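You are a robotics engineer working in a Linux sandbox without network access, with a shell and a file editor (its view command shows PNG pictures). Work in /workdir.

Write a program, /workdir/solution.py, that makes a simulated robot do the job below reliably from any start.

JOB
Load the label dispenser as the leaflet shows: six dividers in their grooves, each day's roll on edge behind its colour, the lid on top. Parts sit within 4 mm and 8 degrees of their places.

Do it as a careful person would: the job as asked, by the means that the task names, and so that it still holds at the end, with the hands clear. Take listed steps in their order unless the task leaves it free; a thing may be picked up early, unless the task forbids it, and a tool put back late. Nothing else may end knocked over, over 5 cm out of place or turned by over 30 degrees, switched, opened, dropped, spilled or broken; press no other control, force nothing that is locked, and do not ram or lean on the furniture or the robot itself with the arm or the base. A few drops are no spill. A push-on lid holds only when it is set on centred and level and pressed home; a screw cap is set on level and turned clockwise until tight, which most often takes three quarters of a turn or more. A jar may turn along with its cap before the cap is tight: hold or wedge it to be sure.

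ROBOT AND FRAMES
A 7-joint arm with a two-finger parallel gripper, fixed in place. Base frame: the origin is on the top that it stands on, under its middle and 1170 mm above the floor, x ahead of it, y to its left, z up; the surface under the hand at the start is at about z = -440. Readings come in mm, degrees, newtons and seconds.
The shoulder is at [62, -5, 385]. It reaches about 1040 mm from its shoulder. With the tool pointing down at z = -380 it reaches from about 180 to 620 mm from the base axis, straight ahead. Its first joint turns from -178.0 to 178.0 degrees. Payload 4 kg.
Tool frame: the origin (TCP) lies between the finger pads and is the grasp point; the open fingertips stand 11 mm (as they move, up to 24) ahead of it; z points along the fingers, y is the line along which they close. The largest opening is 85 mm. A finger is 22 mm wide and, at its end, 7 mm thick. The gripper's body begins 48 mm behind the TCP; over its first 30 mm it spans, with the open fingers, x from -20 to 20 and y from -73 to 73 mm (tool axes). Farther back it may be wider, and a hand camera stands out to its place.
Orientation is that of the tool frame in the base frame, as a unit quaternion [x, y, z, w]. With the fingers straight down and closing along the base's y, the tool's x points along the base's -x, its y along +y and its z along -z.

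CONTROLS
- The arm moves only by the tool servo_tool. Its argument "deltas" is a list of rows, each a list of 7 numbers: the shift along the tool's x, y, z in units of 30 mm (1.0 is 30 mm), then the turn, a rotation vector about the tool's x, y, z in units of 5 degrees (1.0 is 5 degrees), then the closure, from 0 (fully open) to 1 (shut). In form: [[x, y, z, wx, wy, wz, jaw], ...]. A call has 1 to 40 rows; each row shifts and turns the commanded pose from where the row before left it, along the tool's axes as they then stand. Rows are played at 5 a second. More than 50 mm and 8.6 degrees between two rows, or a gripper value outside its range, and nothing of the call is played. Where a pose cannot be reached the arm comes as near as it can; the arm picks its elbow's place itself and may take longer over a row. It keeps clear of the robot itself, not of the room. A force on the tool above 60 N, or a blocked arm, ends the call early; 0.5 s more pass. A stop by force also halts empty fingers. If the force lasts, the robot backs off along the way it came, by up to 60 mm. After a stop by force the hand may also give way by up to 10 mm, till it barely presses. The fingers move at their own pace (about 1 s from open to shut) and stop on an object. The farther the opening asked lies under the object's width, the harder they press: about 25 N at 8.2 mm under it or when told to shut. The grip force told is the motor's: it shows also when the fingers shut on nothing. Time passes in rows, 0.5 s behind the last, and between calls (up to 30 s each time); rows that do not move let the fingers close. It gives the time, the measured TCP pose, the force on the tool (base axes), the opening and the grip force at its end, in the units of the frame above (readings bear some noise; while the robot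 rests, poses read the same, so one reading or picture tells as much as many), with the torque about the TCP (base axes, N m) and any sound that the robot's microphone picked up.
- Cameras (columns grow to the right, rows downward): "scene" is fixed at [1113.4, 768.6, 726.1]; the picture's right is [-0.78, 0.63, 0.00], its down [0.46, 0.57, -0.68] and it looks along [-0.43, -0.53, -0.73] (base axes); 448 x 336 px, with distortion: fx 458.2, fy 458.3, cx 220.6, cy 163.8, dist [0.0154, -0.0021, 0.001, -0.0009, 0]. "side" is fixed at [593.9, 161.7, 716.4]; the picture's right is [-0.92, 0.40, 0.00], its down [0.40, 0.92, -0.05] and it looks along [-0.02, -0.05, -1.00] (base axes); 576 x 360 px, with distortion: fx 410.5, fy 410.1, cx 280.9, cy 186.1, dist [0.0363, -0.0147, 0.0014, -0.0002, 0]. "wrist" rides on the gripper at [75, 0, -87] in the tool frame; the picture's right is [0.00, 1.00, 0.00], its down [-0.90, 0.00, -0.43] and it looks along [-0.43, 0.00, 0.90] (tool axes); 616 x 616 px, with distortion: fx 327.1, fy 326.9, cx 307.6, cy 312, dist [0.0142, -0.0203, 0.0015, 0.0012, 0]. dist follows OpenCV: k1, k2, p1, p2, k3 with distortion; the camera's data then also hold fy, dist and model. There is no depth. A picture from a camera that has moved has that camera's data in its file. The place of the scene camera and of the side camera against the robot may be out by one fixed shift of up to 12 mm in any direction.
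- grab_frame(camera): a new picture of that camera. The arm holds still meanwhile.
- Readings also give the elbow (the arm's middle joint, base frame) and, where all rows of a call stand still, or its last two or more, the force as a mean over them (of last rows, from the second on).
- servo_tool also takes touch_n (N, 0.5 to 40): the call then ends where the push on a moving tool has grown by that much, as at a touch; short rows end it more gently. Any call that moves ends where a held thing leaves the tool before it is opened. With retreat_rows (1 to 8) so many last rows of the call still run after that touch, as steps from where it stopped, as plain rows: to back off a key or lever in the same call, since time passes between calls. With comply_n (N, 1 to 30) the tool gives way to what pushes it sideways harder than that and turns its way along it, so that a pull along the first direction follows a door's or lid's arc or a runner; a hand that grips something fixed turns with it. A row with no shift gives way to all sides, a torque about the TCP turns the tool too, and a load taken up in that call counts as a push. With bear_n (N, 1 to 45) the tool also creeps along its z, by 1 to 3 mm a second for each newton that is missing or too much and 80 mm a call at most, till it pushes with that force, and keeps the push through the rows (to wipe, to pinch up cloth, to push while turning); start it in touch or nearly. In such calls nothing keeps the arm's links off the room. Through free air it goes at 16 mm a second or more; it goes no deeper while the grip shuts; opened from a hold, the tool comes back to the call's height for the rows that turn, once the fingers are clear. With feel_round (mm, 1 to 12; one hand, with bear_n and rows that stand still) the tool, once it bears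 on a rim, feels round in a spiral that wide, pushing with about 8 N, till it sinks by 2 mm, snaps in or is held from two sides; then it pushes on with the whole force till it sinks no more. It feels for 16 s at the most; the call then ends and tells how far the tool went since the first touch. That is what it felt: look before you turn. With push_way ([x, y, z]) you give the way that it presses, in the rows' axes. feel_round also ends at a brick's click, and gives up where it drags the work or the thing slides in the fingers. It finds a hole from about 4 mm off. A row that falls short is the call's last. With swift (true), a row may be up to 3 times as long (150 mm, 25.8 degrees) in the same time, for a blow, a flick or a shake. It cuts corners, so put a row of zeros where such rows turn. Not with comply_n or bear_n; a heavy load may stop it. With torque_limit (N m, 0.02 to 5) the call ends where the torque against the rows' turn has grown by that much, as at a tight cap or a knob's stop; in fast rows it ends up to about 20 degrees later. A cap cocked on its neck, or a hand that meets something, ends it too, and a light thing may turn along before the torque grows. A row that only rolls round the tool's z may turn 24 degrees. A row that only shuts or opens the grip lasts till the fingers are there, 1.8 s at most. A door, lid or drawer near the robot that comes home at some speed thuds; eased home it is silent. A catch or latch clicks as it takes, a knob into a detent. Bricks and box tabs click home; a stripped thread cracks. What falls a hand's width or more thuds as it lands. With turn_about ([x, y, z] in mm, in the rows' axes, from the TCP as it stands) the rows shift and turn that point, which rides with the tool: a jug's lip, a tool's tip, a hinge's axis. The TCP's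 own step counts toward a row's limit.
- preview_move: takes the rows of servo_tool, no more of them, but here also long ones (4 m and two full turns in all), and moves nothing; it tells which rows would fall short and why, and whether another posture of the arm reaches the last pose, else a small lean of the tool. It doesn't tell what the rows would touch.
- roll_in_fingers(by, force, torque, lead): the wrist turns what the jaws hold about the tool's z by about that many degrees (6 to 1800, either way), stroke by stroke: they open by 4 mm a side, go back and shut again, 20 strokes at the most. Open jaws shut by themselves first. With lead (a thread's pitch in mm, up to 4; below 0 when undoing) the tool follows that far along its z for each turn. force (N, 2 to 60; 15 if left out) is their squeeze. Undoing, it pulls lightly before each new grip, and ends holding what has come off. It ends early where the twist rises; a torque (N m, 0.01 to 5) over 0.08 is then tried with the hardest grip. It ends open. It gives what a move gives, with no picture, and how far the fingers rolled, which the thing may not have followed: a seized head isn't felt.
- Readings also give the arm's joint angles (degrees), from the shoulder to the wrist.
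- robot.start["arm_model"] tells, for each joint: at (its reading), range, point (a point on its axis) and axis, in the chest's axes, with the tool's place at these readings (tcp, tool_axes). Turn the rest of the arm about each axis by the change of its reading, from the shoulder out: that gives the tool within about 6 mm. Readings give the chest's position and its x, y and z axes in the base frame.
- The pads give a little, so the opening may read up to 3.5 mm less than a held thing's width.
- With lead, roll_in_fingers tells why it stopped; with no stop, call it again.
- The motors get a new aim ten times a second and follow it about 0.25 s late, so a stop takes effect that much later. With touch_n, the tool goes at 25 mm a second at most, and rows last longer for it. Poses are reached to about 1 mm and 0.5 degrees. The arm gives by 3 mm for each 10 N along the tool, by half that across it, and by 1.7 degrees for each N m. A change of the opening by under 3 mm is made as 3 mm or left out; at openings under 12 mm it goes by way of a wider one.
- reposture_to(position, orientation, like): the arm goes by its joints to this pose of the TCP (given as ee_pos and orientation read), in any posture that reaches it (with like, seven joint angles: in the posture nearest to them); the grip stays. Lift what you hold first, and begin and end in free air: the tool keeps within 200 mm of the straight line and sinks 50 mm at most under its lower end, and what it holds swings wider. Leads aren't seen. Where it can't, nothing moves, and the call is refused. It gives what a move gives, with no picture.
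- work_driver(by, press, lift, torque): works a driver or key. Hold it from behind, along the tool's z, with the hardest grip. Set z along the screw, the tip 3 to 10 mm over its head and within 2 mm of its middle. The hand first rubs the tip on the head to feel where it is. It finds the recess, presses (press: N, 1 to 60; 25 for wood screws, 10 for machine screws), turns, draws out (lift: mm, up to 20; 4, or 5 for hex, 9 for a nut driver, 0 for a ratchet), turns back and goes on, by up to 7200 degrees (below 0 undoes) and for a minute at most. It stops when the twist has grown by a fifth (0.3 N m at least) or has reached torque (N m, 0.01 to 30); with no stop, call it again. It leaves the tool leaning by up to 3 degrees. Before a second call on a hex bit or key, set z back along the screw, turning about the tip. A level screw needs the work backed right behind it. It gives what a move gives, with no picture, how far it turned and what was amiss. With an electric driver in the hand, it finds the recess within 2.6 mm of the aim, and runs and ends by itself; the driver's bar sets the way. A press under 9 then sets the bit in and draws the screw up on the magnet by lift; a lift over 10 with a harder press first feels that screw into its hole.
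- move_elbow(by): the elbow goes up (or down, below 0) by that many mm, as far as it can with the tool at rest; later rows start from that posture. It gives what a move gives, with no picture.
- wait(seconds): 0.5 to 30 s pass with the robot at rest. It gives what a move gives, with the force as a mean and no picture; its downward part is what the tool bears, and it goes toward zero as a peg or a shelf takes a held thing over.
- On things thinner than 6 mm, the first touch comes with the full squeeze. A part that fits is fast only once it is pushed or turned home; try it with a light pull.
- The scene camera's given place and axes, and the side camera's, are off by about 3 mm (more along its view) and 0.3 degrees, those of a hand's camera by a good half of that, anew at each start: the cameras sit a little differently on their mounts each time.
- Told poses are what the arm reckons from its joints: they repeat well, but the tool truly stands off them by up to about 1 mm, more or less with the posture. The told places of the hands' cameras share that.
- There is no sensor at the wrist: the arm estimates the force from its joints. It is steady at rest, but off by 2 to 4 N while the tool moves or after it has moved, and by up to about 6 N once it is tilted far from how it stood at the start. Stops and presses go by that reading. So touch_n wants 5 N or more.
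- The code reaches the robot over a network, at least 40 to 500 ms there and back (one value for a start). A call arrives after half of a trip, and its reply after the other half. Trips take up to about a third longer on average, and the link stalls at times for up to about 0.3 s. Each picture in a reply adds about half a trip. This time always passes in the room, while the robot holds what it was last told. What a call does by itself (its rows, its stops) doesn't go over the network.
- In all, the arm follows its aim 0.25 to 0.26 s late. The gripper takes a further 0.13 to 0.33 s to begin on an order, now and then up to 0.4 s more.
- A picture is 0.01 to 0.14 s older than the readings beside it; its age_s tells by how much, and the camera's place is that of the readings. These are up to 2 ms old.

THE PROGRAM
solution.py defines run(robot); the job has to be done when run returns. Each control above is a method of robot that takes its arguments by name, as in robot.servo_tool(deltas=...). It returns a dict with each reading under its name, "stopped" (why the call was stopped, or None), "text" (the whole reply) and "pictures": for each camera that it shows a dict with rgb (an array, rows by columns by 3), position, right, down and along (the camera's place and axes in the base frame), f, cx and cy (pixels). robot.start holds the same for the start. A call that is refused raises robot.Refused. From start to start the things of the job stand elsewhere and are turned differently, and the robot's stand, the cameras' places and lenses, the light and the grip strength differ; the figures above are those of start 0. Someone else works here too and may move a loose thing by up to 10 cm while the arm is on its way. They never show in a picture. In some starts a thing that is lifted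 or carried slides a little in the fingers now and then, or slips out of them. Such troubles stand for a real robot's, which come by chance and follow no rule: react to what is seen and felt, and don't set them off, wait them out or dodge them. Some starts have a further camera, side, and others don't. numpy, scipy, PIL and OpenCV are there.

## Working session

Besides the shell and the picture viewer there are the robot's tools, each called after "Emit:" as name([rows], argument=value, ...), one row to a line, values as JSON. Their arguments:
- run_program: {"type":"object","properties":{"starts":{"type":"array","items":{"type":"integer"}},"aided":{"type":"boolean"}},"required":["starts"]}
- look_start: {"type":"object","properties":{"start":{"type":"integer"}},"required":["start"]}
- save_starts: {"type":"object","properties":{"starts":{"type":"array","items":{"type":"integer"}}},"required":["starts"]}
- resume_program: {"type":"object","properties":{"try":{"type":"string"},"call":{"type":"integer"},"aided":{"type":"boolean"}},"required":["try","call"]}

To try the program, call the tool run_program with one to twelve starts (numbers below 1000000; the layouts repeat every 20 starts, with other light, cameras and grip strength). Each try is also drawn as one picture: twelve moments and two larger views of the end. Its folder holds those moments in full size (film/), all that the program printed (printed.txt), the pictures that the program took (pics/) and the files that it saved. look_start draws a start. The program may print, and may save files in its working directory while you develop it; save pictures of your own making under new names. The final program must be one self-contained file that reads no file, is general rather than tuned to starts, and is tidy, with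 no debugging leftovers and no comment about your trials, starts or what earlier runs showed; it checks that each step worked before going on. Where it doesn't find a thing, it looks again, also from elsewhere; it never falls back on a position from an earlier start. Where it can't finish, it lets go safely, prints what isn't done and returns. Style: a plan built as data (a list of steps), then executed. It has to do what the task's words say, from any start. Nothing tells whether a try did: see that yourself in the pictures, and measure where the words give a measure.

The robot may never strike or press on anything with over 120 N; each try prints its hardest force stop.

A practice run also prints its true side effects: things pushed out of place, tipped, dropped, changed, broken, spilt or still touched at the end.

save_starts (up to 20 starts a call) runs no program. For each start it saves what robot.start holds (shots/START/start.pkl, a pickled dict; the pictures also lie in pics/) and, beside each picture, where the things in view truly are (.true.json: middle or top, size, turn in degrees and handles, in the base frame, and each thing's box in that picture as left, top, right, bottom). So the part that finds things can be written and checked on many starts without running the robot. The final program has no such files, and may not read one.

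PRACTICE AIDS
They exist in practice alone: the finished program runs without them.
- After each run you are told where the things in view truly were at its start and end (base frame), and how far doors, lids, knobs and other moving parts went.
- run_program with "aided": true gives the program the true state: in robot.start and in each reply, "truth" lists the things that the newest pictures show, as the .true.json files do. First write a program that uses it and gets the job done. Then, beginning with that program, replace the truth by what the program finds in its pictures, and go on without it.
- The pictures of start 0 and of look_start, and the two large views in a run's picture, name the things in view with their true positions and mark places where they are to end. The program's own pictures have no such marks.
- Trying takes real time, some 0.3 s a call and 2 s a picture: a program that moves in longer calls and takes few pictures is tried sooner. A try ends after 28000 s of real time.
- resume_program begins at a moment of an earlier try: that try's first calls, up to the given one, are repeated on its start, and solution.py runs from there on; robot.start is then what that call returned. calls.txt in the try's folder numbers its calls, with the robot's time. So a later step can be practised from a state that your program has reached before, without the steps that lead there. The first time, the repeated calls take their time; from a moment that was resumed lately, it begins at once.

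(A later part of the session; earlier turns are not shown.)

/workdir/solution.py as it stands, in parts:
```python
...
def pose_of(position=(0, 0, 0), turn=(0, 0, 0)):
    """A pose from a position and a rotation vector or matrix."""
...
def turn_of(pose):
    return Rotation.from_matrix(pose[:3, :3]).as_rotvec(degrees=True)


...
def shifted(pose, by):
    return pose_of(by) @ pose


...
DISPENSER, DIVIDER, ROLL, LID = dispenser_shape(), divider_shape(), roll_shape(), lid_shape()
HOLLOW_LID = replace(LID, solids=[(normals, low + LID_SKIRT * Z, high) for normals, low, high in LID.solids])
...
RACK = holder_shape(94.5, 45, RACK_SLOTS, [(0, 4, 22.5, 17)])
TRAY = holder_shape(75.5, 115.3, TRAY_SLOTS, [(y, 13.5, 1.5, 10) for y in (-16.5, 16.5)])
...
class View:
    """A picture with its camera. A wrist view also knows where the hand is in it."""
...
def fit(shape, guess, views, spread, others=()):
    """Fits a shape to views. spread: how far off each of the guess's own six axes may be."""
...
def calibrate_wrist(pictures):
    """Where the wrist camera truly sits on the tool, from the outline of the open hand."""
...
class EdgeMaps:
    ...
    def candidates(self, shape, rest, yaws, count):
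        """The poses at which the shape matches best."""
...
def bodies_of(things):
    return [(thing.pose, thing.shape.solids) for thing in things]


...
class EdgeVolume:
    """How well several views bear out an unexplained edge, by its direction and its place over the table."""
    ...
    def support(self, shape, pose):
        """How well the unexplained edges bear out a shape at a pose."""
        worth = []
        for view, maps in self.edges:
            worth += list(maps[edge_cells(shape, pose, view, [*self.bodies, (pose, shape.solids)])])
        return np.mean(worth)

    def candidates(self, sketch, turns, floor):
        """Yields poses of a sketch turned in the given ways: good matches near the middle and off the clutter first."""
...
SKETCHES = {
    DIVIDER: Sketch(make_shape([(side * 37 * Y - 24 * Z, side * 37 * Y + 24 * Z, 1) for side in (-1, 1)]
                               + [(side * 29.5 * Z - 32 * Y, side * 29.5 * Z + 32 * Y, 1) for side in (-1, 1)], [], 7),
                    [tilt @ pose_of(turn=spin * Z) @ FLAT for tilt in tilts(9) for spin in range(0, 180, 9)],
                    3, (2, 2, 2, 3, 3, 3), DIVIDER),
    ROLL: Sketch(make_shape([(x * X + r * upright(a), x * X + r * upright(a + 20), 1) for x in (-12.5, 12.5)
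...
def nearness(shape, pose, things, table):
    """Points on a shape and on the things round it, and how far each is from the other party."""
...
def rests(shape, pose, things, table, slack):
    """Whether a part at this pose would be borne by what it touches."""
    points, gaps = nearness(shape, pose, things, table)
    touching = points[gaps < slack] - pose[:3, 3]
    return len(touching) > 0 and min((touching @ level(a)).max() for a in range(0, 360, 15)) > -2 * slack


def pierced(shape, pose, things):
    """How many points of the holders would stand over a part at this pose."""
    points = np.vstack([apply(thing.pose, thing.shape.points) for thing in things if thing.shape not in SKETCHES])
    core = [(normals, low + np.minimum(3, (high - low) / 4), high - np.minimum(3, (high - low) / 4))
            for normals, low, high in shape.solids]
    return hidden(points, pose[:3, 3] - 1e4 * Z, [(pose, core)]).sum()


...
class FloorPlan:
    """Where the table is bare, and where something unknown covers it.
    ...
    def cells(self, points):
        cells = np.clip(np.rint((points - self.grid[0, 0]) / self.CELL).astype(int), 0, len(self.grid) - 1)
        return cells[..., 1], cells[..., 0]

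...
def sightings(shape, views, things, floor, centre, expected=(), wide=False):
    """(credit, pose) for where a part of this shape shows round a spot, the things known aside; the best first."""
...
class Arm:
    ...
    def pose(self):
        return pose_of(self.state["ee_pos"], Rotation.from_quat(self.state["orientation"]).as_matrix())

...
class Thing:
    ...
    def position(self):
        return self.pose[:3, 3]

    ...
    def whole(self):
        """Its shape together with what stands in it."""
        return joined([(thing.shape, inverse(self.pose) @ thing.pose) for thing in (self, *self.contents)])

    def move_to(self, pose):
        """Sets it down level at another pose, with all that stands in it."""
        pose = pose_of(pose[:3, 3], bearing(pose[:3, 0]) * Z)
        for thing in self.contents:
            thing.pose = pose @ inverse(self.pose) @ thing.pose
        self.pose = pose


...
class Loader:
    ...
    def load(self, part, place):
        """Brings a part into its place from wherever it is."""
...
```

Emit:
run_program(starts=[165,173,174,175,176,177,178,179,184,181,187,190], aided=false)

```text
start 165: the program ran to its end; ended at 2147 s after 830 calls; force stops 0; side effects: none; picture: runs/039_start165/film.png
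truly, at the start (base frame, mm): label dispenser middle [597.0, 56.0, -405.0], turned 94.0 degrees; divider middle [517.0, 240.0, -404.0], turned 74.0 degrees; divider middle [525.0, 271.0, -404.0], turned 74.0 degrees; divider middle [534.0, 303.0, -404.0], turned 74.0 degrees; divider middle [543.0, 335.0, -404.0], turned 74.0 degrees; divider middle [552.0, 367.0, -404.0], turned 74.0 degrees; divider middle [561.0, 399.0, -404.0], turned 74.0 degrees; monday label roll middle [547.0, -125.0, -406.0], turned -3.0 degrees; tuesday label roll middle [541.0, -236.0, -406.0], turned -3.0 degrees; wednesday label roll middle [458.0, -148.0, -406.0], turned -3.0 degrees; thursday label roll middle [631.0, -213.0, -406.0], turned -3.0 degrees; friday label roll middle [544.0, -180.0, -406.0], turned -3.0 degrees; saturday label roll middle [455.0, -204.0, -406.0], turned -3.0 degrees; sunday label roll middle [634.0, -157.0, -406.0], turned -3.0 degrees; dispenser lid middle [477.0, 52.0, -422.0], turned 91.0 degrees; syrup pump middle [5.0, 410.0, 15.0], slid to -0.0 (shut 0.0, open 35.0)
truly, at the end (base frame, mm): label dispenser middle [597.0, 56.0, -405.0], turned 94.0 degrees; divider middle [602.0, -24.0, -405.0], turned 94.0 degrees; divider middle [601.0, 8.0, -405.0], turned 94.0 degrees; divider middle [599.0, 41.0, -405.0], turned 94.0 degrees; divider middle [596.0, 72.0, -405.0], turned 94.0 degrees; divider middle [594.0, 104.0, -405.0], turned 94.0 degrees; divider middle [591.0, 136.0, -405.0], turned 94.0 degrees; monday label roll middle [604.0, -40.0, -407.0], turned 4.0 degrees; tuesday label roll middle [602.0, -8.0, -407.0], turned 4.0 degrees; wednesday label roll middle [599.0, 24.0, -407.0], turned 4.0 degrees; thursday label roll middle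 [597.0, 55.0, -408.0], turned -176.0 degrees; friday label roll middle [594.0, 87.0, -407.0], turned 4.0 degrees; saturday label roll middle [592.0, 121.0, -407.0], turned 4.0 degrees; sunday label roll middle [590.0, 151.0, -407.0], turned 4.0 degrees; dispenser lid middle [474.0, 52.0, -422.0], turned 91.0 degrees; roll cradle middle [544.0, -180.0, -435.0], turned 87.0 degrees
truly, parts that move: syrup pump slides from 0 (shut) to 35 (open) mm: -0 at the start, -0 to -0 on the way, -0 at the end
Trying to put the lid on: the arm stopped: stopped in row 6: the held thing left the tool; the commanded pose is now the measured one
Trying to put the lid on: the lid is not to be seen
Trying to put the lid on: the lid is not to be seen
Trying to put the lid on: the lid is not to be seen
Trying to put the lid on: the lid is not to be seen
Trying to put the lid on: the lid is not to be seen
Trying to put the lid on: the lid is not to be seen
Trying to put the lid on: the lid is not to be seen
Trying to put the lid on: the lid is not to be seen
Trying to put the lid on: the lid is not to be seen
Not done: put the lid on; take the hand clear.

start 173: the program ran to its end; ended at 895 s after 385 calls; force stops 0; side effects: none; picture: runs/039_start173/film.png
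truly, at the start (base frame, mm): label dispenser middle [619.0, 55.0, -405.0], turned 91.0 degrees; divider middle [539.0, 219.0, -404.0], turned 88.0 degrees; divider middle [541.0, 252.0, -404.0], turned 88.0 degrees; divider middle [542.0, 285.0, -404.0], turned 88.0 degrees; divider middle [543.0, 318.0, -404.0], turned 88.0 degrees; divider middle [545.0, 351.0, -404.0], turned 88.0 degrees; divider middle [546.0, 384.0, -404.0], turned 88.0 degrees; monday label roll middle [587.0, -101.0, -406.0], turned 0.0 degrees; tuesday label roll middle [587.0, -213.0, -406.0], turned 0.0 degrees; wednesday label roll middle [499.0, -128.0, -406.0], turned 0.0 degrees; thursday label roll middle [675.0, -186.0, -406.0], turned 0.0 degrees; friday label roll middle [587.0, -157.0, -406.0], turned 0.0 degrees; saturday label roll middle [499.0, -184.0, -406.0], turned 0.0 degrees; sunday label roll middle [675.0, -130.0, -406.0], turned 0.0 degrees; dispenser lid middle [466.0, 69.0, -422.0], turned 88.0 degrees
truly, at the end (base frame, mm): label dispenser middle [616.0, 57.0, -405.0], turned 92.0 degrees; divider middle [618.0, -23.0, -405.0], turned 92.0 degrees; divider middle [617.0, 9.0, -405.0], turned 92.0 degrees; divider middle [617.0, 41.0, -405.0], turned 92.0 degrees; divider middle [615.0, 72.0, -405.0], turned 92.0 degrees; divider middle [615.0, 105.0, -405.0], turned 92.0 degrees; divider middle [614.0, 137.0, -405.0], turned 92.0 degrees; monday label roll middle [619.0, -40.0, -407.0], turned -178.0 degrees; tuesday label roll middle [617.0, -7.0, -408.0], turned 2.0 degrees; wednesday label roll middle [617.0, 24.0, -407.0], turned -178.0 degrees; thursday label roll middle [616.0, 58.0, -407.0], turned -178.0 degrees; friday label roll middle [614.0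, 88.0, -407.0], turned 2.0 degrees; saturday label roll middle [614.0, 121.0, -407.0], turned -178.0 degrees; sunday label roll middle [612.0, 152.0, -407.0], turned -179.0 degrees; dispenser lid middle [615.0, 56.0, -362.0], turned 92.0 degrees; roll cradle middle [587.0, -157.0, -435.0], turned 90.0 degrees
The dispenser is loaded and its lid is on.

start 174: the program ran to its end; ended at 828 s after 400 calls; force stops 0; side effects: none; picture: runs/039_start174/film.png
truly, at the start (base frame, mm): label dispenser middle [585.0, 74.0, -405.0], turned 94.0 degrees; divider middle [483.0, 258.0, -404.0], turned 70.0 degrees; divider middle [494.0, 289.0, -404.0], turned 70.0 degrees; divider middle [505.0, 320.0, -404.0], turned 70.0 degrees; divider middle [516.0, 351.0, -404.0], turned 70.0 degrees; divider middle [528.0, 382.0, -404.0], turned 70.0 degrees; divider middle [539.0, 413.0, -404.0], turned 70.0 degrees; monday label roll middle [554.0, -116.0, -406.0], turned 3.0 degrees; tuesday label roll middle [560.0, -228.0, -406.0], turned 3.0 degrees; wednesday label roll middle [467.0, -149.0, -406.0], turned 3.0 degrees; thursday label roll middle [646.0, -195.0, -406.0], turned 3.0 degrees; friday label roll middle [557.0, -172.0, -406.0], turned 3.0 degrees; saturday label roll middle [470.0, -205.0, -406.0], turned 3.0 degrees; sunday label roll middle [643.0, -139.0, -406.0], turned 3.0 degrees; dispenser lid middle [466.0, 63.0, -422.0], turned 87.0 degrees
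truly, at the end (base frame, mm): label dispenser middle [583.0, 74.0, -405.0], turned 95.0 degrees; divider middle [591.0, -6.0, -405.0], turned 95.0 degrees; divider middle [588.0, 26.0, -405.0], turned 95.0 degrees; divider middle [585.0, 58.0, -405.0], turned 95.0 degrees; divider middle [582.0, 90.0, -405.0], turned 95.0 degrees; divider middle [580.0, 122.0, -405.0], turned 95.0 degrees; divider middle [576.0, 154.0, -405.0], turned 95.0 degrees; monday label roll middle [591.0, -21.0, -407.0], turned 4.0 degrees; tuesday label roll middle [589.0, 10.0, -407.0], turned -175.0 degrees; wednesday label roll middle [586.0, 41.0, -407.0], turned 5.0 degrees; thursday label roll middle [583.0, 74.0, -407.0], turned -175.0 degrees; friday label roll middle [580.0, 105.0, -407.0], turned 5.0 degrees; saturday label roll middle [578.0, 137.0, -407.0], turned -175.0 degrees; sunday label roll middle [576.0, 168.0, -408.0], turned -176.0 degrees; dispenser lid middle [583.0, 73.0, -362.0], turned 95.0 degrees; roll cradle middle [556.0, -172.0, -435.0], turned 93.0 degrees
The dispenser is loaded and its lid is on.

start 175: the program ran to its end; ended at 805 s after 404 calls; force stops 0; side effects: none; picture: runs/039_start175/film.png
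truly, at the start (base frame, mm): label dispenser middle [589.0, 45.0, -405.0], turned 98.0 degrees; divider middle [491.0, 244.0, -404.0], turned 94.0 degrees; divider middle [489.0, 277.0, -404.0], turned 94.0 degrees; divider middle [487.0, 310.0, -404.0], turned 94.0 degrees; divider middle [485.0, 343.0, -404.0], turned 94.0 degrees; divider middle [483.0, 376.0, -404.0], turned 94.0 degrees; divider middle [481.0, 409.0, -404.0], turned 94.0 degrees; monday label roll middle [589.0, -119.0, -406.0], turned -3.0 degrees; tuesday label roll middle [583.0, -231.0, -406.0], turned -3.0 degrees; wednesday label roll middle [499.0, -142.0, -406.0], turned -3.0 degrees; thursday label roll middle [672.0, -207.0, -406.0], turned -3.0 degrees; friday label roll middle [586.0, -175.0, -406.0], turned -3.0 degrees; saturday label roll middle [496.0, -198.0, -406.0], turned -3.0 degrees; sunday label roll middle [675.0, -152.0, -406.0], turned -3.0 degrees; dispenser lid middle [459.0, 46.0, -422.0], turned 87.0 degrees
truly, at the end (base frame, mm): label dispenser middle [586.0, 45.0, -405.0], turned 99.0 degrees; divider middle [598.0, -34.0, -405.0], turned 99.0 degrees; divider middle [593.0, -2.0, -405.0], turned 99.0 degrees; divider middle [589.0, 29.0, -405.0], turned 99.0 degrees; divider middle [583.0, 61.0, -405.0], turned 99.0 degrees; divider middle [578.0, 93.0, -405.0], turned 99.0 degrees; divider middle [574.0, 124.0, -405.0], turned 99.0 degrees; monday label roll middle [601.0, -49.0, -407.0], turned 9.0 degrees; tuesday label roll middle [596.0, -18.0, -407.0], turned 9.0 degrees; wednesday label roll middle [591.0, 13.0, -407.0], turned 9.0 degrees; thursday label roll middle [586.0, 45.0, -407.0], turned -171.0 degrees; friday label roll middle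 [582.0, 76.0, -407.0], turned 9.0 degrees; saturday label roll middle [576.0, 109.0, -407.0], turned 9.0 degrees; sunday label roll middle [572.0, 138.0, -408.0], turned -172.0 degrees; dispenser lid middle [587.0, 45.0, -362.0], turned 99.0 degrees; roll cradle middle [586.0, -175.0, -435.0], turned 87.0 degrees
The dispenser is loaded and its lid is on.

start 176: the program ran to its end; ended at 765 s after 372 calls; force stops 0; side effects: none; picture: runs/039_start176/film.png
truly, at the start (base frame, mm): label dispenser middle [604.0, 62.0, -405.0], turned 84.0 degrees; divider middle [566.0, 256.0, -404.0], turned 117.0 degrees; divider middle [551.0, 286.0, -404.0], turned 117.0 degrees; divider middle [536.0, 315.0, -404.0], turned 117.0 degrees; divider middle [521.0, 345.0, -404.0], turned 117.0 degrees; divider middle [507.0, 374.0, -404.0], turned 117.0 degrees; divider middle [492.0, 404.0, -404.0], turned 117.0 degrees; monday label roll middle [520.0, -106.0, -406.0], turned 1.0 degrees; tuesday label roll middle [521.0, -218.0, -406.0], turned 1.0 degrees; wednesday label roll middle [432.0, -135.0, -406.0], turned 1.0 degrees; thursday label roll middle [608.0, -190.0, -406.0], turned 1.0 degrees; friday label roll middle [520.0, -162.0, -406.0], turned 1.0 degrees; saturday label roll middle [433.0, -191.0, -406.0], turned 1.0 degrees; sunday label roll middle [608.0, -134.0, -406.0], turned 1.0 degrees; dispenser lid middle [463.0, 84.0, -422.0], turned 86.0 degrees
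truly, at the end (base frame, mm): label dispenser middle [604.0, 62.0, -405.0], turned 84.0 degrees; divider middle [595.0, -17.0, -405.0], turned 84.0 degrees; divider middle [599.0, 15.0, -405.0], turned 84.0 degrees; divider middle [603.0, 46.0, -405.0], turned 84.0 degrees; divider middle [606.0, 78.0, -405.0], turned 84.0 degrees; divider middle [609.0, 110.0, -405.0], turned 84.0 degrees; divider middle [612.0, 142.0, -405.0], turned 84.0 degrees; monday label roll middle [594.0, -33.0, -407.0], turned -6.0 degrees; tuesday label roll middle [597.0, -1.0, -407.0], turned -6.0 degrees; wednesday label roll middle [601.0, 30.0, -407.0], turned -6.0 degrees; thursday label roll middle [604.0, 62.0, -407.0], turned -6.0 degrees; friday label roll middle [607.0, 94.0, -408.0], turned -6.0 degrees; saturday label roll middle [611.0, 126.0, -407.0], turned -6.0 degrees; sunday label roll middle [614.0, 158.0, -408.0], turned -6.0 degrees; dispenser lid middle [605.0, 62.0, -362.0], turned 84.0 degrees; roll cradle middle [521.0, -162.0, -435.0], turned 91.0 degrees
The dispenser is loaded and its lid is on.

start 177: the program ran to its end; ended at 936 s after 399 calls; force stops 0; side effects: none; picture: runs/039_start177/film.png
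truly, at the start (base frame, mm): label dispenser middle [567.0, 43.0, -405.0], turned 91.0 degrees; divider middle [501.0, 252.0, -404.0], turned 86.0 degrees; divider middle [503.0, 285.0, -404.0], turned 86.0 degrees; divider middle [506.0, 318.0, -404.0], turned 86.0 degrees; divider middle [508.0, 351.0, -404.0], turned 86.0 degrees; divider middle [510.0, 384.0, -404.0], turned 86.0 degrees; divider middle [512.0, 417.0, -404.0], turned 86.0 degrees; monday label roll middle [532.0, -129.0, -406.0], turned 9.0 degrees; tuesday label roll middle [549.0, -240.0, -406.0], turned 9.0 degrees; wednesday label roll middle [449.0, -171.0, -406.0], turned 9.0 degrees; thursday label roll middle [632.0, -199.0, -406.0], turned 9.0 degrees; friday label roll middle [540.0, -185.0, -406.0], turned 9.0 degrees; saturday label roll middle [458.0, -226.0, -406.0], turned 9.0 degrees; sunday label roll middle [623.0, -143.0, -406.0], turned 9.0 degrees; dispenser lid middle [461.0, 60.0, -422.0], turned 90.0 degrees; syrup pump middle [5.0, 410.0, 15.0], slid to -0.0 (shut 0.0, open 35.0)
truly, at the end (base frame, mm): label dispenser middle [566.0, 44.0, -405.0], turned 91.0 degrees; divider middle [568.0, -36.0, -405.0], turned 91.0 degrees; divider middle [567.0, -4.0, -405.0], turned 91.0 degrees; divider middle [567.0, 28.0, -405.0], turned 91.0 degrees; divider middle [566.0, 60.0, -405.0], turned 91.0 degrees; divider middle [565.0, 92.0, -405.0], turned 91.0 degrees; divider middle [564.0, 124.0, -405.0], turned 91.0 degrees; monday label roll middle [568.0, -52.0, -407.0], turned 1.0 degrees; tuesday label roll middle [568.0, -21.0, -407.0], turned 1.0 degrees; wednesday label roll middle [567.0, 12.0, -408.0], turned 1.0 degrees; thursday label roll middle [566.0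, 44.0, -407.0], turned 1.0 degrees; friday label roll middle [566.0, 76.0, -407.0], turned -179.0 degrees; saturday label roll middle [564.0, 107.0, -407.0], turned 1.0 degrees; sunday label roll middle [564.0, 139.0, -407.0], turned -179.0 degrees; dispenser lid middle [567.0, 43.0, -362.0], turned 91.0 degrees; roll cradle middle [541.0, -185.0, -435.0], turned 99.0 degrees
truly, parts that move: syrup pump slides from 0 (shut) to 35 (open) mm: -0 at the start, -0 to -0 on the way, -0 at the end
The dispenser is loaded and its lid is on.

start 178: the program ran to its end; ended at 969 s after 511 calls; force stops 0; side effects: none; picture: runs/039_start178/film.png
truly, at the start (base frame, mm): label dispenser middle [627.0, 69.0, -405.0], turned 83.0 degrees; divider middle [513.0, 240.0, -404.0], turned 107.0 degrees; divider middle [503.0, 272.0, -404.0], turned 107.0 degrees; divider middle [494.0, 303.0, -404.0], turned 107.0 degrees; divider middle [484.0, 335.0, -404.0], turned 107.0 degrees; divider middle [475.0, 367.0, -404.0], turned 107.0 degrees; divider middle [466.0, 398.0, -404.0], turned 107.0 degrees; monday label roll middle [532.0, -99.0, -406.0], turned 0.0 degrees; tuesday label roll middle [533.0, -211.0, -406.0], turned 0.0 degrees; wednesday label roll middle [444.0, -127.0, -406.0], turned 0.0 degrees; thursday label roll middle [621.0, -183.0, -406.0], turned 0.0 degrees; friday label roll middle [532.0, -155.0, -406.0], turned 0.0 degrees; saturday label roll middle [445.0, -183.0, -406.0], turned 0.0 degrees; sunday label roll middle [620.0, -127.0, -406.0], turned 0.0 degrees; dispenser lid middle [471.0, 62.0, -422.0], turned 85.0 degrees
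truly, at the end (base frame, mm): label dispenser middle [626.0, 69.0, -405.0], turned 83.0 degrees; divider middle [616.0, -11.0, -405.0], turned 84.0 degrees; divider middle [621.0, 21.0, -405.0], turned 83.0 degrees; divider middle [623.0, 53.0, -405.0], turned 83.0 degrees; divider middle [628.0, 85.0, -405.0], turned 84.0 degrees; divider middle [632.0, 116.0, -405.0], turned 83.0 degrees; divider middle [635.0, 148.0, -405.0], turned 83.0 degrees; monday label roll middle [615.0, -26.0, -407.0], turned -7.0 degrees; tuesday label roll middle [619.0, 6.0, -407.0], turned 174.0 degrees; wednesday label roll middle [622.0, 37.0, -407.0], turned -6.0 degrees; thursday label roll middle [626.0, 69.0, -407.0], turned -7.0 degrees; friday label roll middle [629.0, 100.0, -407.0], turned -7.0 degrees; saturday label roll middle [633.0, 131.0, -407.0], turned -7.0 degrees; sunday label roll middle [637.0, 165.0, -408.0], turned 174.0 degrees; dispenser lid middle [626.0, 70.0, -362.0], turned 83.0 degrees; roll cradle middle [533.0, -155.0, -435.0], turned 90.0 degrees
Trying to stand divider 6 in its groove: the arm stopped: stopped in row 6: the held thing left the tool; the commanded pose is now the measured one
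The dispenser is loaded and its lid is on.

start 179: the program ran to its end; ended at 855 s after 419 calls; force stops 0; side effects: none; picture: runs/039_start179/film.png
truly, at the start (base frame, mm): label dispenser middle [245.0, -200.0, 35.0], turned -78.0 degrees; divider middle [222.0, -369.0, 36.0], turned -112.0 degrees; divider middle [210.0, -399.0, 36.0], turned -112.0 degrees; divider middle [197.0, -430.0, 36.0], turned -112.0 degrees; divider middle [185.0, -461.0, 36.0], turned -112.0 degrees; divider middle [173.0, -491.0, 36.0], turned -112.0 degrees; divider middle [161.0, -522.0, 36.0], turned -112.0 degrees; monday label roll middle [293.0, -10.0, 34.0], turned -178.0 degrees; tuesday label roll middle [289.0, 102.0, 34.0], turned -178.0 degrees; wednesday label roll middle [380.0, 22.0, 34.0], turned -178.0 degrees; thursday label roll middle [202.0, 71.0, 34.0], turned -178.0 degrees; friday label roll middle [291.0, 46.0, 34.0], turned -178.0 degrees; saturday label roll middle [378.0, 78.0, 34.0], turned -178.0 degrees; sunday label roll middle [204.0, 15.0, 34.0], turned -178.0 degrees; dispenser lid middle [377.0, -206.0, 18.0], turned -91.0 degrees; divider holder middle [191.0, -445.0, 9.0], turned -112.0 degrees
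truly, at the end (base frame, mm): label dispenser middle [251.0, -198.0, 35.0], turned -78.0 degrees; divider middle [235.0, -120.0, 35.0], turned -78.0 degrees; divider middle [241.0, -151.0, 35.0], turned -78.0 degrees; divider middle [248.0, -182.0, 35.0], turned -78.0 degrees; divider middle [255.0, -214.0, 35.0], turned -78.0 degrees; divider middle [261.0, -245.0, 35.0], turned -78.0 degrees; divider middle [267.0, -276.0, 35.0], turned -78.0 degrees; monday label roll middle [232.0, -106.0, 33.0], turned -168.0 degrees; tuesday label roll middle [237.0, -135.0, 33.0], turned -168.0 degrees; wednesday label roll middle [245.0, -166.0, 33.0], turned -168.0 degrees; thursday label roll middle [251.0, -198.0, 33.0], turned 12.0 degrees; friday label roll middle [258.0, -229.0, 33.0], turned -168.0 degrees; saturday label roll middle [265.0, -261.0, 33.0], turned -168.0 degrees; sunday label roll middle [271.0, -292.0, 32.0], turned 12.0 degrees; dispenser lid middle [252.0, -199.0, 78.0], turned -78.0 degrees; roll cradle middle [291.0, 46.0, 5.0], turned -88.0 degrees
The dispenser is loaded and its lid is on.

start 184: the program ran to its end; ended at 923 s after 411 calls; force stops 0; side effects: none; picture: runs/039_start184/film.png
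truly, at the start (base frame, mm): label dispenser middle [629.0, 52.0, -405.0], turned 96.0 degrees; divider middle [524.0, 240.0, -404.0], turned 90.0 degrees; divider middle [524.0, 273.0, -404.0], turned 90.0 degrees; divider middle [525.0, 306.0, -404.0], turned 90.0 degrees; divider middle [525.0, 339.0, -404.0], turned 90.0 degrees; divider middle [525.0, 372.0, -404.0], turned 90.0 degrees; divider middle [525.0, 405.0, -404.0], turned 90.0 degrees; monday label roll middle [540.0, -124.0, -406.0], turned -7.0 degrees; tuesday label roll middle [525.0, -235.0, -406.0], turned -7.0 degrees; wednesday label roll middle [449.0, -140.0, -406.0], turned -7.0 degrees; thursday label roll middle [616.0, -218.0, -406.0], turned -7.0 degrees; friday label roll middle [532.0, -179.0, -406.0], turned -7.0 degrees; saturday label roll middle [441.0, -196.0, -406.0], turned -7.0 degrees; sunday label roll middle [623.0, -163.0, -406.0], turned -7.0 degrees; dispenser lid middle [496.0, 90.0, -422.0], turned 90.0 degrees
truly, at the end (base frame, mm): label dispenser middle [628.0, 51.0, -405.0], turned 96.0 degrees; divider middle [636.0, -29.0, -405.0], turned 96.0 degrees; divider middle [633.0, 3.0, -405.0], turned 96.0 degrees; divider middle [630.0, 35.0, -405.0], turned 96.0 degrees; divider middle [627.0, 67.0, -405.0], turned 96.0 degrees; divider middle [624.0, 99.0, -405.0], turned 96.0 degrees; divider middle [620.0, 131.0, -405.0], turned 96.0 degrees; monday label roll middle [637.0, -45.0, -408.0], turned 6.0 degrees; tuesday label roll middle [634.0, -13.0, -407.0], turned 5.0 degrees; wednesday label roll middle [631.0, 18.0, -407.0], turned 5.0 degrees; thursday label roll middle [628.0, 51.0, -407.0], turned 5.0 degrees; friday label roll middle [625.0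, 81.0, -407.0], turned 5.0 degrees; saturday label roll middle [622.0, 113.0, -407.0], turned 5.0 degrees; sunday label roll middle [618.0, 147.0, -408.0], turned 5.0 degrees; dispenser lid middle [629.0, 52.0, -362.0], turned 96.0 degrees; roll cradle middle [533.0, -179.0, -435.0], turned 83.0 degrees
Trying to read the colour strip: the colour strip is not to be read
The dispenser is loaded and its lid is on.

start 181: the program ran to its end; ended at 803 s after 400 calls; force stops 0; side effects: none; picture: runs/039_start181/film.png
truly, at the start (base frame, mm): label dispenser middle [327.0, -36.0, 35.0], turned -141.0 degrees; divider middle [186.0, -219.0, 36.0], turned -168.0 degrees; divider middle [154.0, -226.0, 36.0], turned -168.0 degrees; divider middle [122.0, -233.0, 36.0], turned -168.0 degrees; divider middle [89.0, -240.0, 36.0], turned -168.0 degrees; divider middle [57.0, -247.0, 36.0], turned -168.0 degrees; divider middle [25.0, -254.0, 36.0], turned -168.0 degrees; monday label roll middle [494.0, 50.0, 34.0], turned 137.0 degrees; tuesday label roll middle [570.0, 132.0, 34.0], turned 137.0 degrees; wednesday label roll middle [578.0, 11.0, 34.0], turned 137.0 degrees; thursday label roll middle [486.0, 171.0, 34.0], turned 137.0 degrees; friday label roll middle [532.0, 91.0, 34.0], turned 137.0 degrees; saturday label roll middle [615.0, 52.0, 34.0], turned 137.0 degrees; sunday label roll middle [448.0, 130.0, 34.0], turned 137.0 degrees; dispenser lid middle [396.0, -144.0, 18.0], turned -135.0 degrees; leaflet middle [543.0, -252.0, 133.0], turned -135.0 degrees
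truly, at the end (base frame, mm): label dispenser middle [327.0, -37.0, 35.0], turned -141.0 degrees; divider middle [389.0, 14.0, 35.0], turned -141.0 degrees; divider middle [365.0, -6.0, 35.0], turned -141.0 degrees; divider middle [340.0, -27.0, 35.0], turned -141.0 degrees; divider middle [315.0, -47.0, 35.0], turned -141.0 degrees; divider middle [291.0, -67.0, 35.0], turned -140.0 degrees; divider middle [265.0, -87.0, 35.0], turned -141.0 degrees; monday label roll middle [402.0, 24.0, 33.0], turned 130.0 degrees; tuesday label roll middle [377.0, 4.0, 33.0], turned 129.0 degrees; wednesday label roll middle [352.0, -16.0, 32.0], turned 129.0 degrees; thursday label roll middle [327.0, -37.0, 32.0], turned 129.0 degrees; friday label roll middle [304.0, -56.0, 33.0], turned -51.0 degrees; saturday label roll middle [278.0, -77.0, 33.0], turned 129.0 degrees; sunday label roll middle [253.0, -97.0, 32.0], turned 129.0 degrees; dispenser lid middle [327.0, -37.0, 78.0], turned -141.0 degrees; roll cradle middle [532.0, 91.0, 5.0], turned -133.0 degrees
The dispenser is loaded and its lid is on.

start 187: the program ran to its end; ended at 899 s after 416 calls; force stops 0; side effects: none; picture: runs/039_start187/film.png
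truly, at the start (base frame, mm): label dispenser middle [260.0, -195.0, 35.0], turned -87.0 degrees; divider middle [252.0, -393.0, 36.0], turned -107.0 degrees; divider middle [242.0, -425.0, 36.0], turned -107.0 degrees; divider middle [232.0, -456.0, 36.0], turned -107.0 degrees; divider middle [222.0, -488.0, 36.0], turned -107.0 degrees; divider middle [213.0, -519.0, 36.0], turned -107.0 degrees; divider middle [203.0, -551.0, 36.0], turned -107.0 degrees; monday label roll middle [298.0, -9.0, 34.0], turned 177.0 degrees; tuesday label roll middle [303.0, 103.0, 34.0], turned 177.0 degrees; wednesday label roll middle [387.0, 14.0, 34.0], turned 177.0 degrees; thursday label roll middle [214.0, 79.0, 34.0], turned 177.0 degrees; friday label roll middle [300.0, 47.0, 34.0], turned 177.0 degrees; saturday label roll middle [390.0, 70.0, 34.0], turned 177.0 degrees; sunday label roll middle [211.0, 23.0, 34.0], turned 177.0 degrees; dispenser lid middle [389.0, -210.0, 18.0], turned -90.0 degrees; leaflet middle [562.0, -225.0, 133.0], turned -92.0 degrees
truly, at the end (base frame, mm): label dispenser middle [262.0, -194.0, 35.0], turned -87.0 degrees; divider middle [258.0, -113.0, 35.0], turned -87.0 degrees; divider middle [260.0, -145.0, 35.0], turned -87.0 degrees; divider middle [262.0, -177.0, 35.0], turned -87.0 degrees; divider middle [263.0, -209.0, 35.0], turned -87.0 degrees; divider middle [265.0, -242.0, 35.0], turned -87.0 degrees; divider middle [266.0, -273.0, 35.0], turned -87.0 degrees; monday label roll middle [257.0, -99.0, 33.0], turned 3.0 degrees; tuesday label roll middle [259.0, -130.0, 33.0], turned 3.0 degrees; wednesday label roll middle [260.0, -162.0, 33.0], turned 3.0 degrees; thursday label roll middle [262.0, -194.0, 32.0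], turned 3.0 degrees; friday label roll middle [264.0, -225.0, 33.0], turned 3.0 degrees; saturday label roll middle [265.0, -258.0, 33.0], turned 3.0 degrees; sunday label roll middle [267.0, -291.0, 32.0], turned 3.0 degrees; dispenser lid middle [262.0, -194.0, 78.0], turned -87.0 degrees; roll cradle middle [300.0, 47.0, 5.0], turned -93.0 degrees
The dispenser is loaded and its lid is on.

start 190: the program ran to its end; ended at 1059 s after 513 calls; force stops 0; side effects: none; picture: runs/039_start190/film.png
truly, at the start (base frame, mm): label dispenser middle [227.0, -226.0, 35.0], turned -87.0 degrees; divider middle [168.0, -399.0, 36.0], turned -76.0 degrees; divider middle [175.0, -431.0, 36.0], turned -76.0 degrees; divider middle [183.0, -463.0, 36.0], turned -76.0 degrees; divider middle [191.0, -495.0, 36.0], turned -76.0 degrees; divider middle [199.0, -527.0, 36.0], turned -76.0 degrees; divider middle [207.0, -559.0, 36.0], turned -76.0 degrees; monday label roll middle [320.0, -54.0, 34.0], turned 180.0 degrees; tuesday label roll middle [320.0, 58.0, 34.0], turned 180.0 degrees; wednesday label roll middle [408.0, -26.0, 34.0], turned 180.0 degrees; thursday label roll middle [232.0, 30.0, 34.0], turned 180.0 degrees; friday label roll middle [320.0, 2.0, 34.0], turned 180.0 degrees; saturday label roll middle [408.0, 30.0, 34.0], turned 180.0 degrees; sunday label roll middle [232.0, -26.0, 34.0], turned 180.0 degrees; dispenser lid middle [357.0, -314.0, 18.0], turned -81.0 degrees; leaflet middle [559.0, -239.0, 133.0], turned -92.0 degrees
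truly, at the end (base frame, mm): label dispenser middle [215.0, -200.0, 35.0], turned -88.0 degrees; divider middle [212.0, -121.0, 35.0], turned -88.0 degrees; divider middle [214.0, -152.0, 35.0], turned -88.0 degrees; divider middle [215.0, -185.0, 35.0], turned -88.0 degrees; divider middle [216.0, -217.0, 35.0], turned -88.0 degrees; divider middle [218.0, -249.0, 35.0], turned -88.0 degrees; divider middle [219.0, -280.0, 35.0], turned -88.0 degrees; monday label roll middle [212.0, -106.0, 33.0], turned 2.0 degrees; tuesday label roll middle [213.0, -137.0, 33.0], turned 2.0 degrees; wednesday label roll middle [214.0, -169.0, 33.0], turned 2.0 degrees; thursday label roll middle [216.0, -201.0, 33.0], turned 2.0 degrees; friday label roll middle [217.0, -233.0, 33.0], turned 2.0 degrees; saturday label roll middle [218.0, -265.0, 33.0], turned 2.0 degrees; sunday label roll middle [219.0, -296.0, 32.0], turned 2.0 degrees; dispenser lid middle [216.0, -201.0, 78.0], turned -88.0 degrees; roll cradle middle [320.0, 2.0, 5.0], turned -90.0 degrees
Trying to stand divider 1 in its groove: the dispenser has been moved
Trying to stand the Monday roll in its bay: the Monday roll does not sit in its place
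The dispenser is loaded and its lid is on.
```

```bash
cd /workdir && cp solution.py old/final_3.py && python - <<'P'
import cv2,numpy as np,glob,json
d='runs/039_start165/pics/'
fs=sorted(glob.glob(d+'*_wrist.png'))
L=[]
for f in fs:
    j=json.load(open(f[:-4]+'.json')); L.append((f,j['position']))
hi=[i for i,(f,p) in enumerate(L) if p[2]>40 and i>20][0]
for f,p in L[hi-3:hi+14]: print(f[-13:-10],p)
ims=[]
for f,p in L[hi-1:hi+8]:
    im=cv2.resize(cv2.imread(f),(480,480),interpolation=cv2.INTER_AREA); cv2.putText(im,f[-13:-10],(5,25),0,0.8,(0,0,255),2); ims.append(im)
cv2.imwrite('v165.png',np.vstack([np.hstack(ims[k:k+3]) for k in (0,3,6)]))
P
sed -n 385,450p runs/039_start165/calls.txt | paste - - - - | cut -c1-160
```

```text
423 [570.1, 29.0, -198.0]
429 [475.0, 77.2, -195.9]
431 [473.9, 101.8, -272.0]
441 [674.7, 62.6, 80.1]
445 [634.8, 376.5, 78.9]
449 [698.1, -252.8, 79.2]
454 [851.9, 81.0, 81.7]
458 [536.3, 58.7, -40.6]
462 [459.2, 190.4, -105.2]
466 [615.7, 68.3, -150.4]
470 [493.8, -88.3, -150.1]
475 [631.3, 63.8, -40.6]
479 [556.1, 196.6, -150.2]
483 [710.2, 72.7, -150.2]
487 [587.7, -82.0, -150.6]
491 [675.8, 64.8, 78.0]
496 [632.9, 378.4, 78.0]
385 912.9 s servo_tool	386 916.2 s servo_tool	387 917.6 s servo_tool	388 918.0 s grab_frame
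389 919.5 s servo_tool	390 924.1 s servo_tool	391 925.4 s servo_tool	392 925.7 s grab_frame
393 927.2 s servo_tool	394 930.5 s servo_tool	395 931.7 s servo_tool	396 932.0 s grab_frame
397 942.0 s servo_tool	398 945.3 s servo_tool	399 947.8 s servo_tool	400 948.1 s grab_frame
401 949.3 s servo_tool	402 951.5 s servo_tool	403 953.6 s servo_tool	404 954.0 s grab_frame
405 955.2 s servo_tool	406 957.6 s servo_tool	407 959.7 s servo_tool	408 960.0 s grab_frame
409 961.2 s servo_tool	410 963.7 s servo_tool	411 964.9 s servo_tool	412 965.2 s grab_frame
413 997.7 s servo_tool	414 1000.3 s servo_tool	415 1001.5 s servo_tool	416 1001.9 s grab_frame
417 1003.1 s servo_tool	418 1005.3 s servo_tool	419 1007.8 s servo_tool	420 1008.1 s grab_frame
421 1009.5 s servo_tool	422 1012.2 s servo_tool	423 1013.4 s servo_tool	424 1013.8 s grab_frame
425 1015.2 s servo_tool	426 1017.8 s servo_tool	427 1019.1 s servo_tool	428 1019.4 s grab_frame
429 1042.5 s servo_tool	430 1045.0 s servo_tool	431 1046.2 s servo_tool	432 1046.5 s grab_frame
433 1047.8 s servo_tool	434 1051.8 s servo_tool	435 1053.8 s servo_tool	436 1054.1 s grab_frame
437 1055.6 s servo_tool	438 1060.2 s servo_tool	439 1061.4 s servo_tool	440 1061.8 s grab_frame
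441 1063.3 s servo_tool	442 1066.5 s servo_tool	443 1067.7 s servo_tool	444 1068.1 s grab_frame
445 1073.7 s servo_tool	446 1077.0 s servo_tool	447 1079.4 s servo_tool	448 1079.8 s grab_frame
449 1081.0 s servo_tool	450 1083.2 s servo_tool		
```

View /workdir/v165.png

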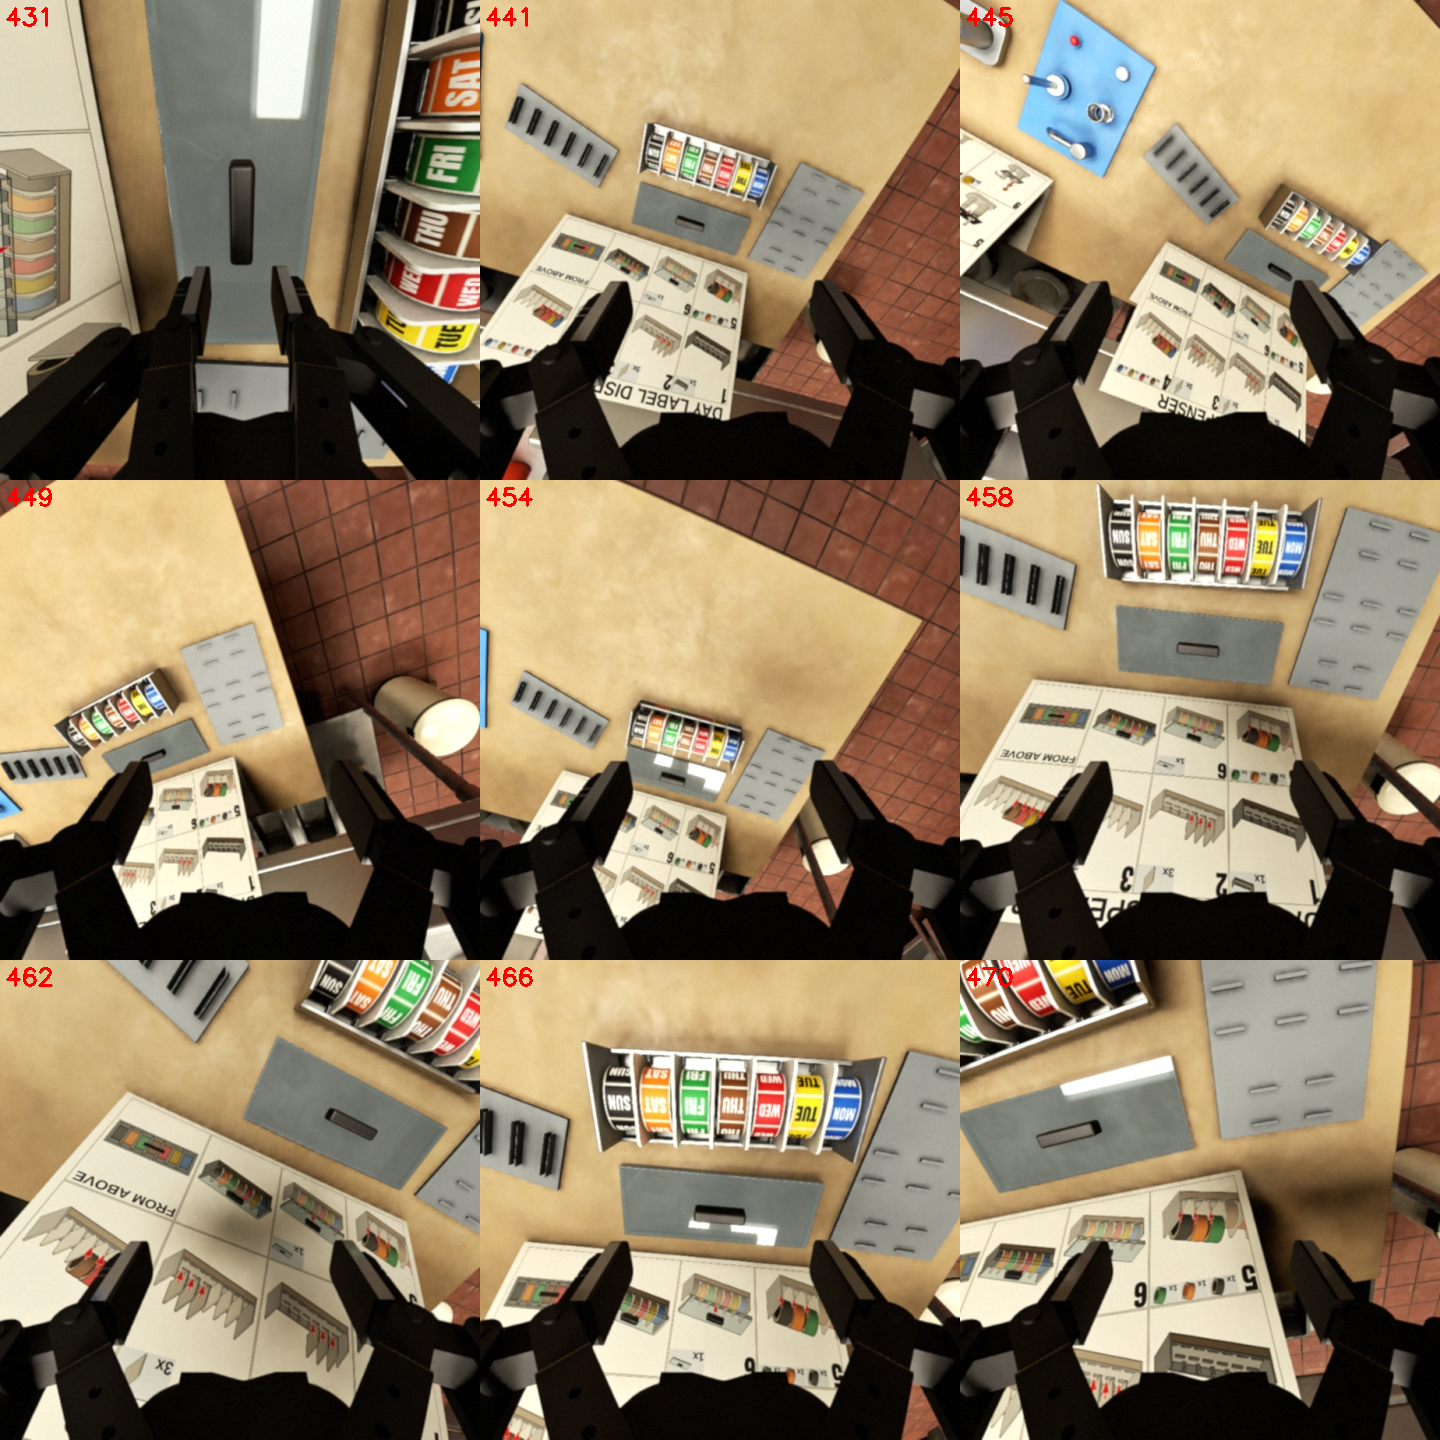

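```bash
cd /workdir && cat > r165b.py <<'P'
import json,cv2,numpy as np,time
import solution as S
from solution import *
d='runs/039_start165/pics/'
def pic(n,c='wrist'):
    j=json.load(open(d+f'{n:03d}_{c}.json')); j['rgb']=cv2.imread(d+f'{n:03d}_{c}.png')[...,::-1]; return j
mount=calibrate_wrist([pic(0)])
np.set_printoptions(precision=1,suppress=True)
V=lambda n:View(pic(n),mount,85)
over=[V(n) for n in (441,445,449,454)]; views=[V(n) for n in (458,462,466,470)]
disp=Thing('d',DISPENSER,pose_of((597,56,-440),94*Z))
disp.contents=[Thing('divider',DIVIDER,disp.pose@pose_of((32*(k-2.5),0,35))) for k in range(6)]+[Thing('roll',ROLL,disp.pose@pose_of((32*(k-3),0,32.5))) for k in range(7)]
rack=Thing('rack',RACK,pose_of((540,320,-440),74*Z)); tray=Thing('tray',TRAY,pose_of((544,-180,-440),-3*Z))
things=[disp,*disp.contents,rack,tray]
for t in (disp,rack,tray):
    f=fit(t.whole(),t.pose,views+over,(3,3,1,.1,.1,1.5)); t.move_to(f.pose); print(t.name,t.position,f.merit)
table=disp.position[2]
floor=FloorPlan(over,View(pic(1,'scene')),things,disp.position)
true=pose_of((474,52,-440),91*Z)
f=fit(LID,true,views,(3,3,3,3,2,2),bodies_of(things)); print('fit',f.pose[:3,3],turn_of(f.pose),f.merit,f.count)
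print('rests',rests(HOLLOW_LID,f.pose,things,table,6),rests(HOLLOW_LID,f.pose,things,table,3),nearness(HOLLOW_LID,f.pose,things,table)[1].min(),pierced(HOLLOW_LID,f.pose,things),floor.clutter[floor.cells(true[:3,3])])
spot=np.array([476,52,table]); sk=SKETCHES[LID]
t=time.time(); vol=EdgeVolume(views,things,spot,45*5,30+32*5,5); print(time.time()-t, 'support',vol.support(LID,f.pose))
for k,g in zip(range(12),vol.candidates(sk.shape,sk.turns,floor)): print(g[:3,3],turn_of(g),rests(sk.body,g,things,table,6))
print(time.time()-t)
for c,p in sightings(LID,views,things,floor,spot,[shifted(true,22*Z)]): print(round(c,2),p[:3,3],turn_of(p),nearness(sk.body,p,things,table)[1].min())
print(time.time()-t)
P
python r165b.py
```

```text
d [ 596.5   57.2 -441.6] 0.639796996093903
rack [ 540.5  329.  -441.7] 0.603537421931949
tray [ 548.5 -179.9 -438.9] 0.1773461207972453
fit [ 473.5   52.4 -441.3] [ 0.1 -0.  91.6] 0.6326254643942743 1019
rests True True 0.1778128918477364 0 0.4518484587444709
6.260734558105469 support 0.6102782
[ 561.    57.  -416.6] [-37.  -38.3  86.1] True
[ 561.    42.  -406.6] [-37.  -38.3  86.1] True
[ 561.    77.  -416.6] [-37.  -38.3  86.1] True
[ 561.    42.  -401.6] [-43.5 -31.6  89.8] True
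[ 561.    27.  -406.6] [-42.  -32.8  86.1] True
[ 561.    17.  -411.6] [-35.3 -39.2  82.4] True
[ 561.    62.  -401.6] [-37.  -38.3  86.1] True
[ 561.     2.  -406.6] [-42.  -32.8  86.1] True
[ 561.    97.  -416.6] [-37.  -38.3  86.1] True
[ 561.    67.  -401.6] [-29.5 -43.8  82.4] True
[ 566.    57.  -416.6] [-30.  -26.5  88.7] True
[ 556.    87.  -406.6] [-41.7 -42.9  84.5] True
15.551511526107788
32.249839305877686
```

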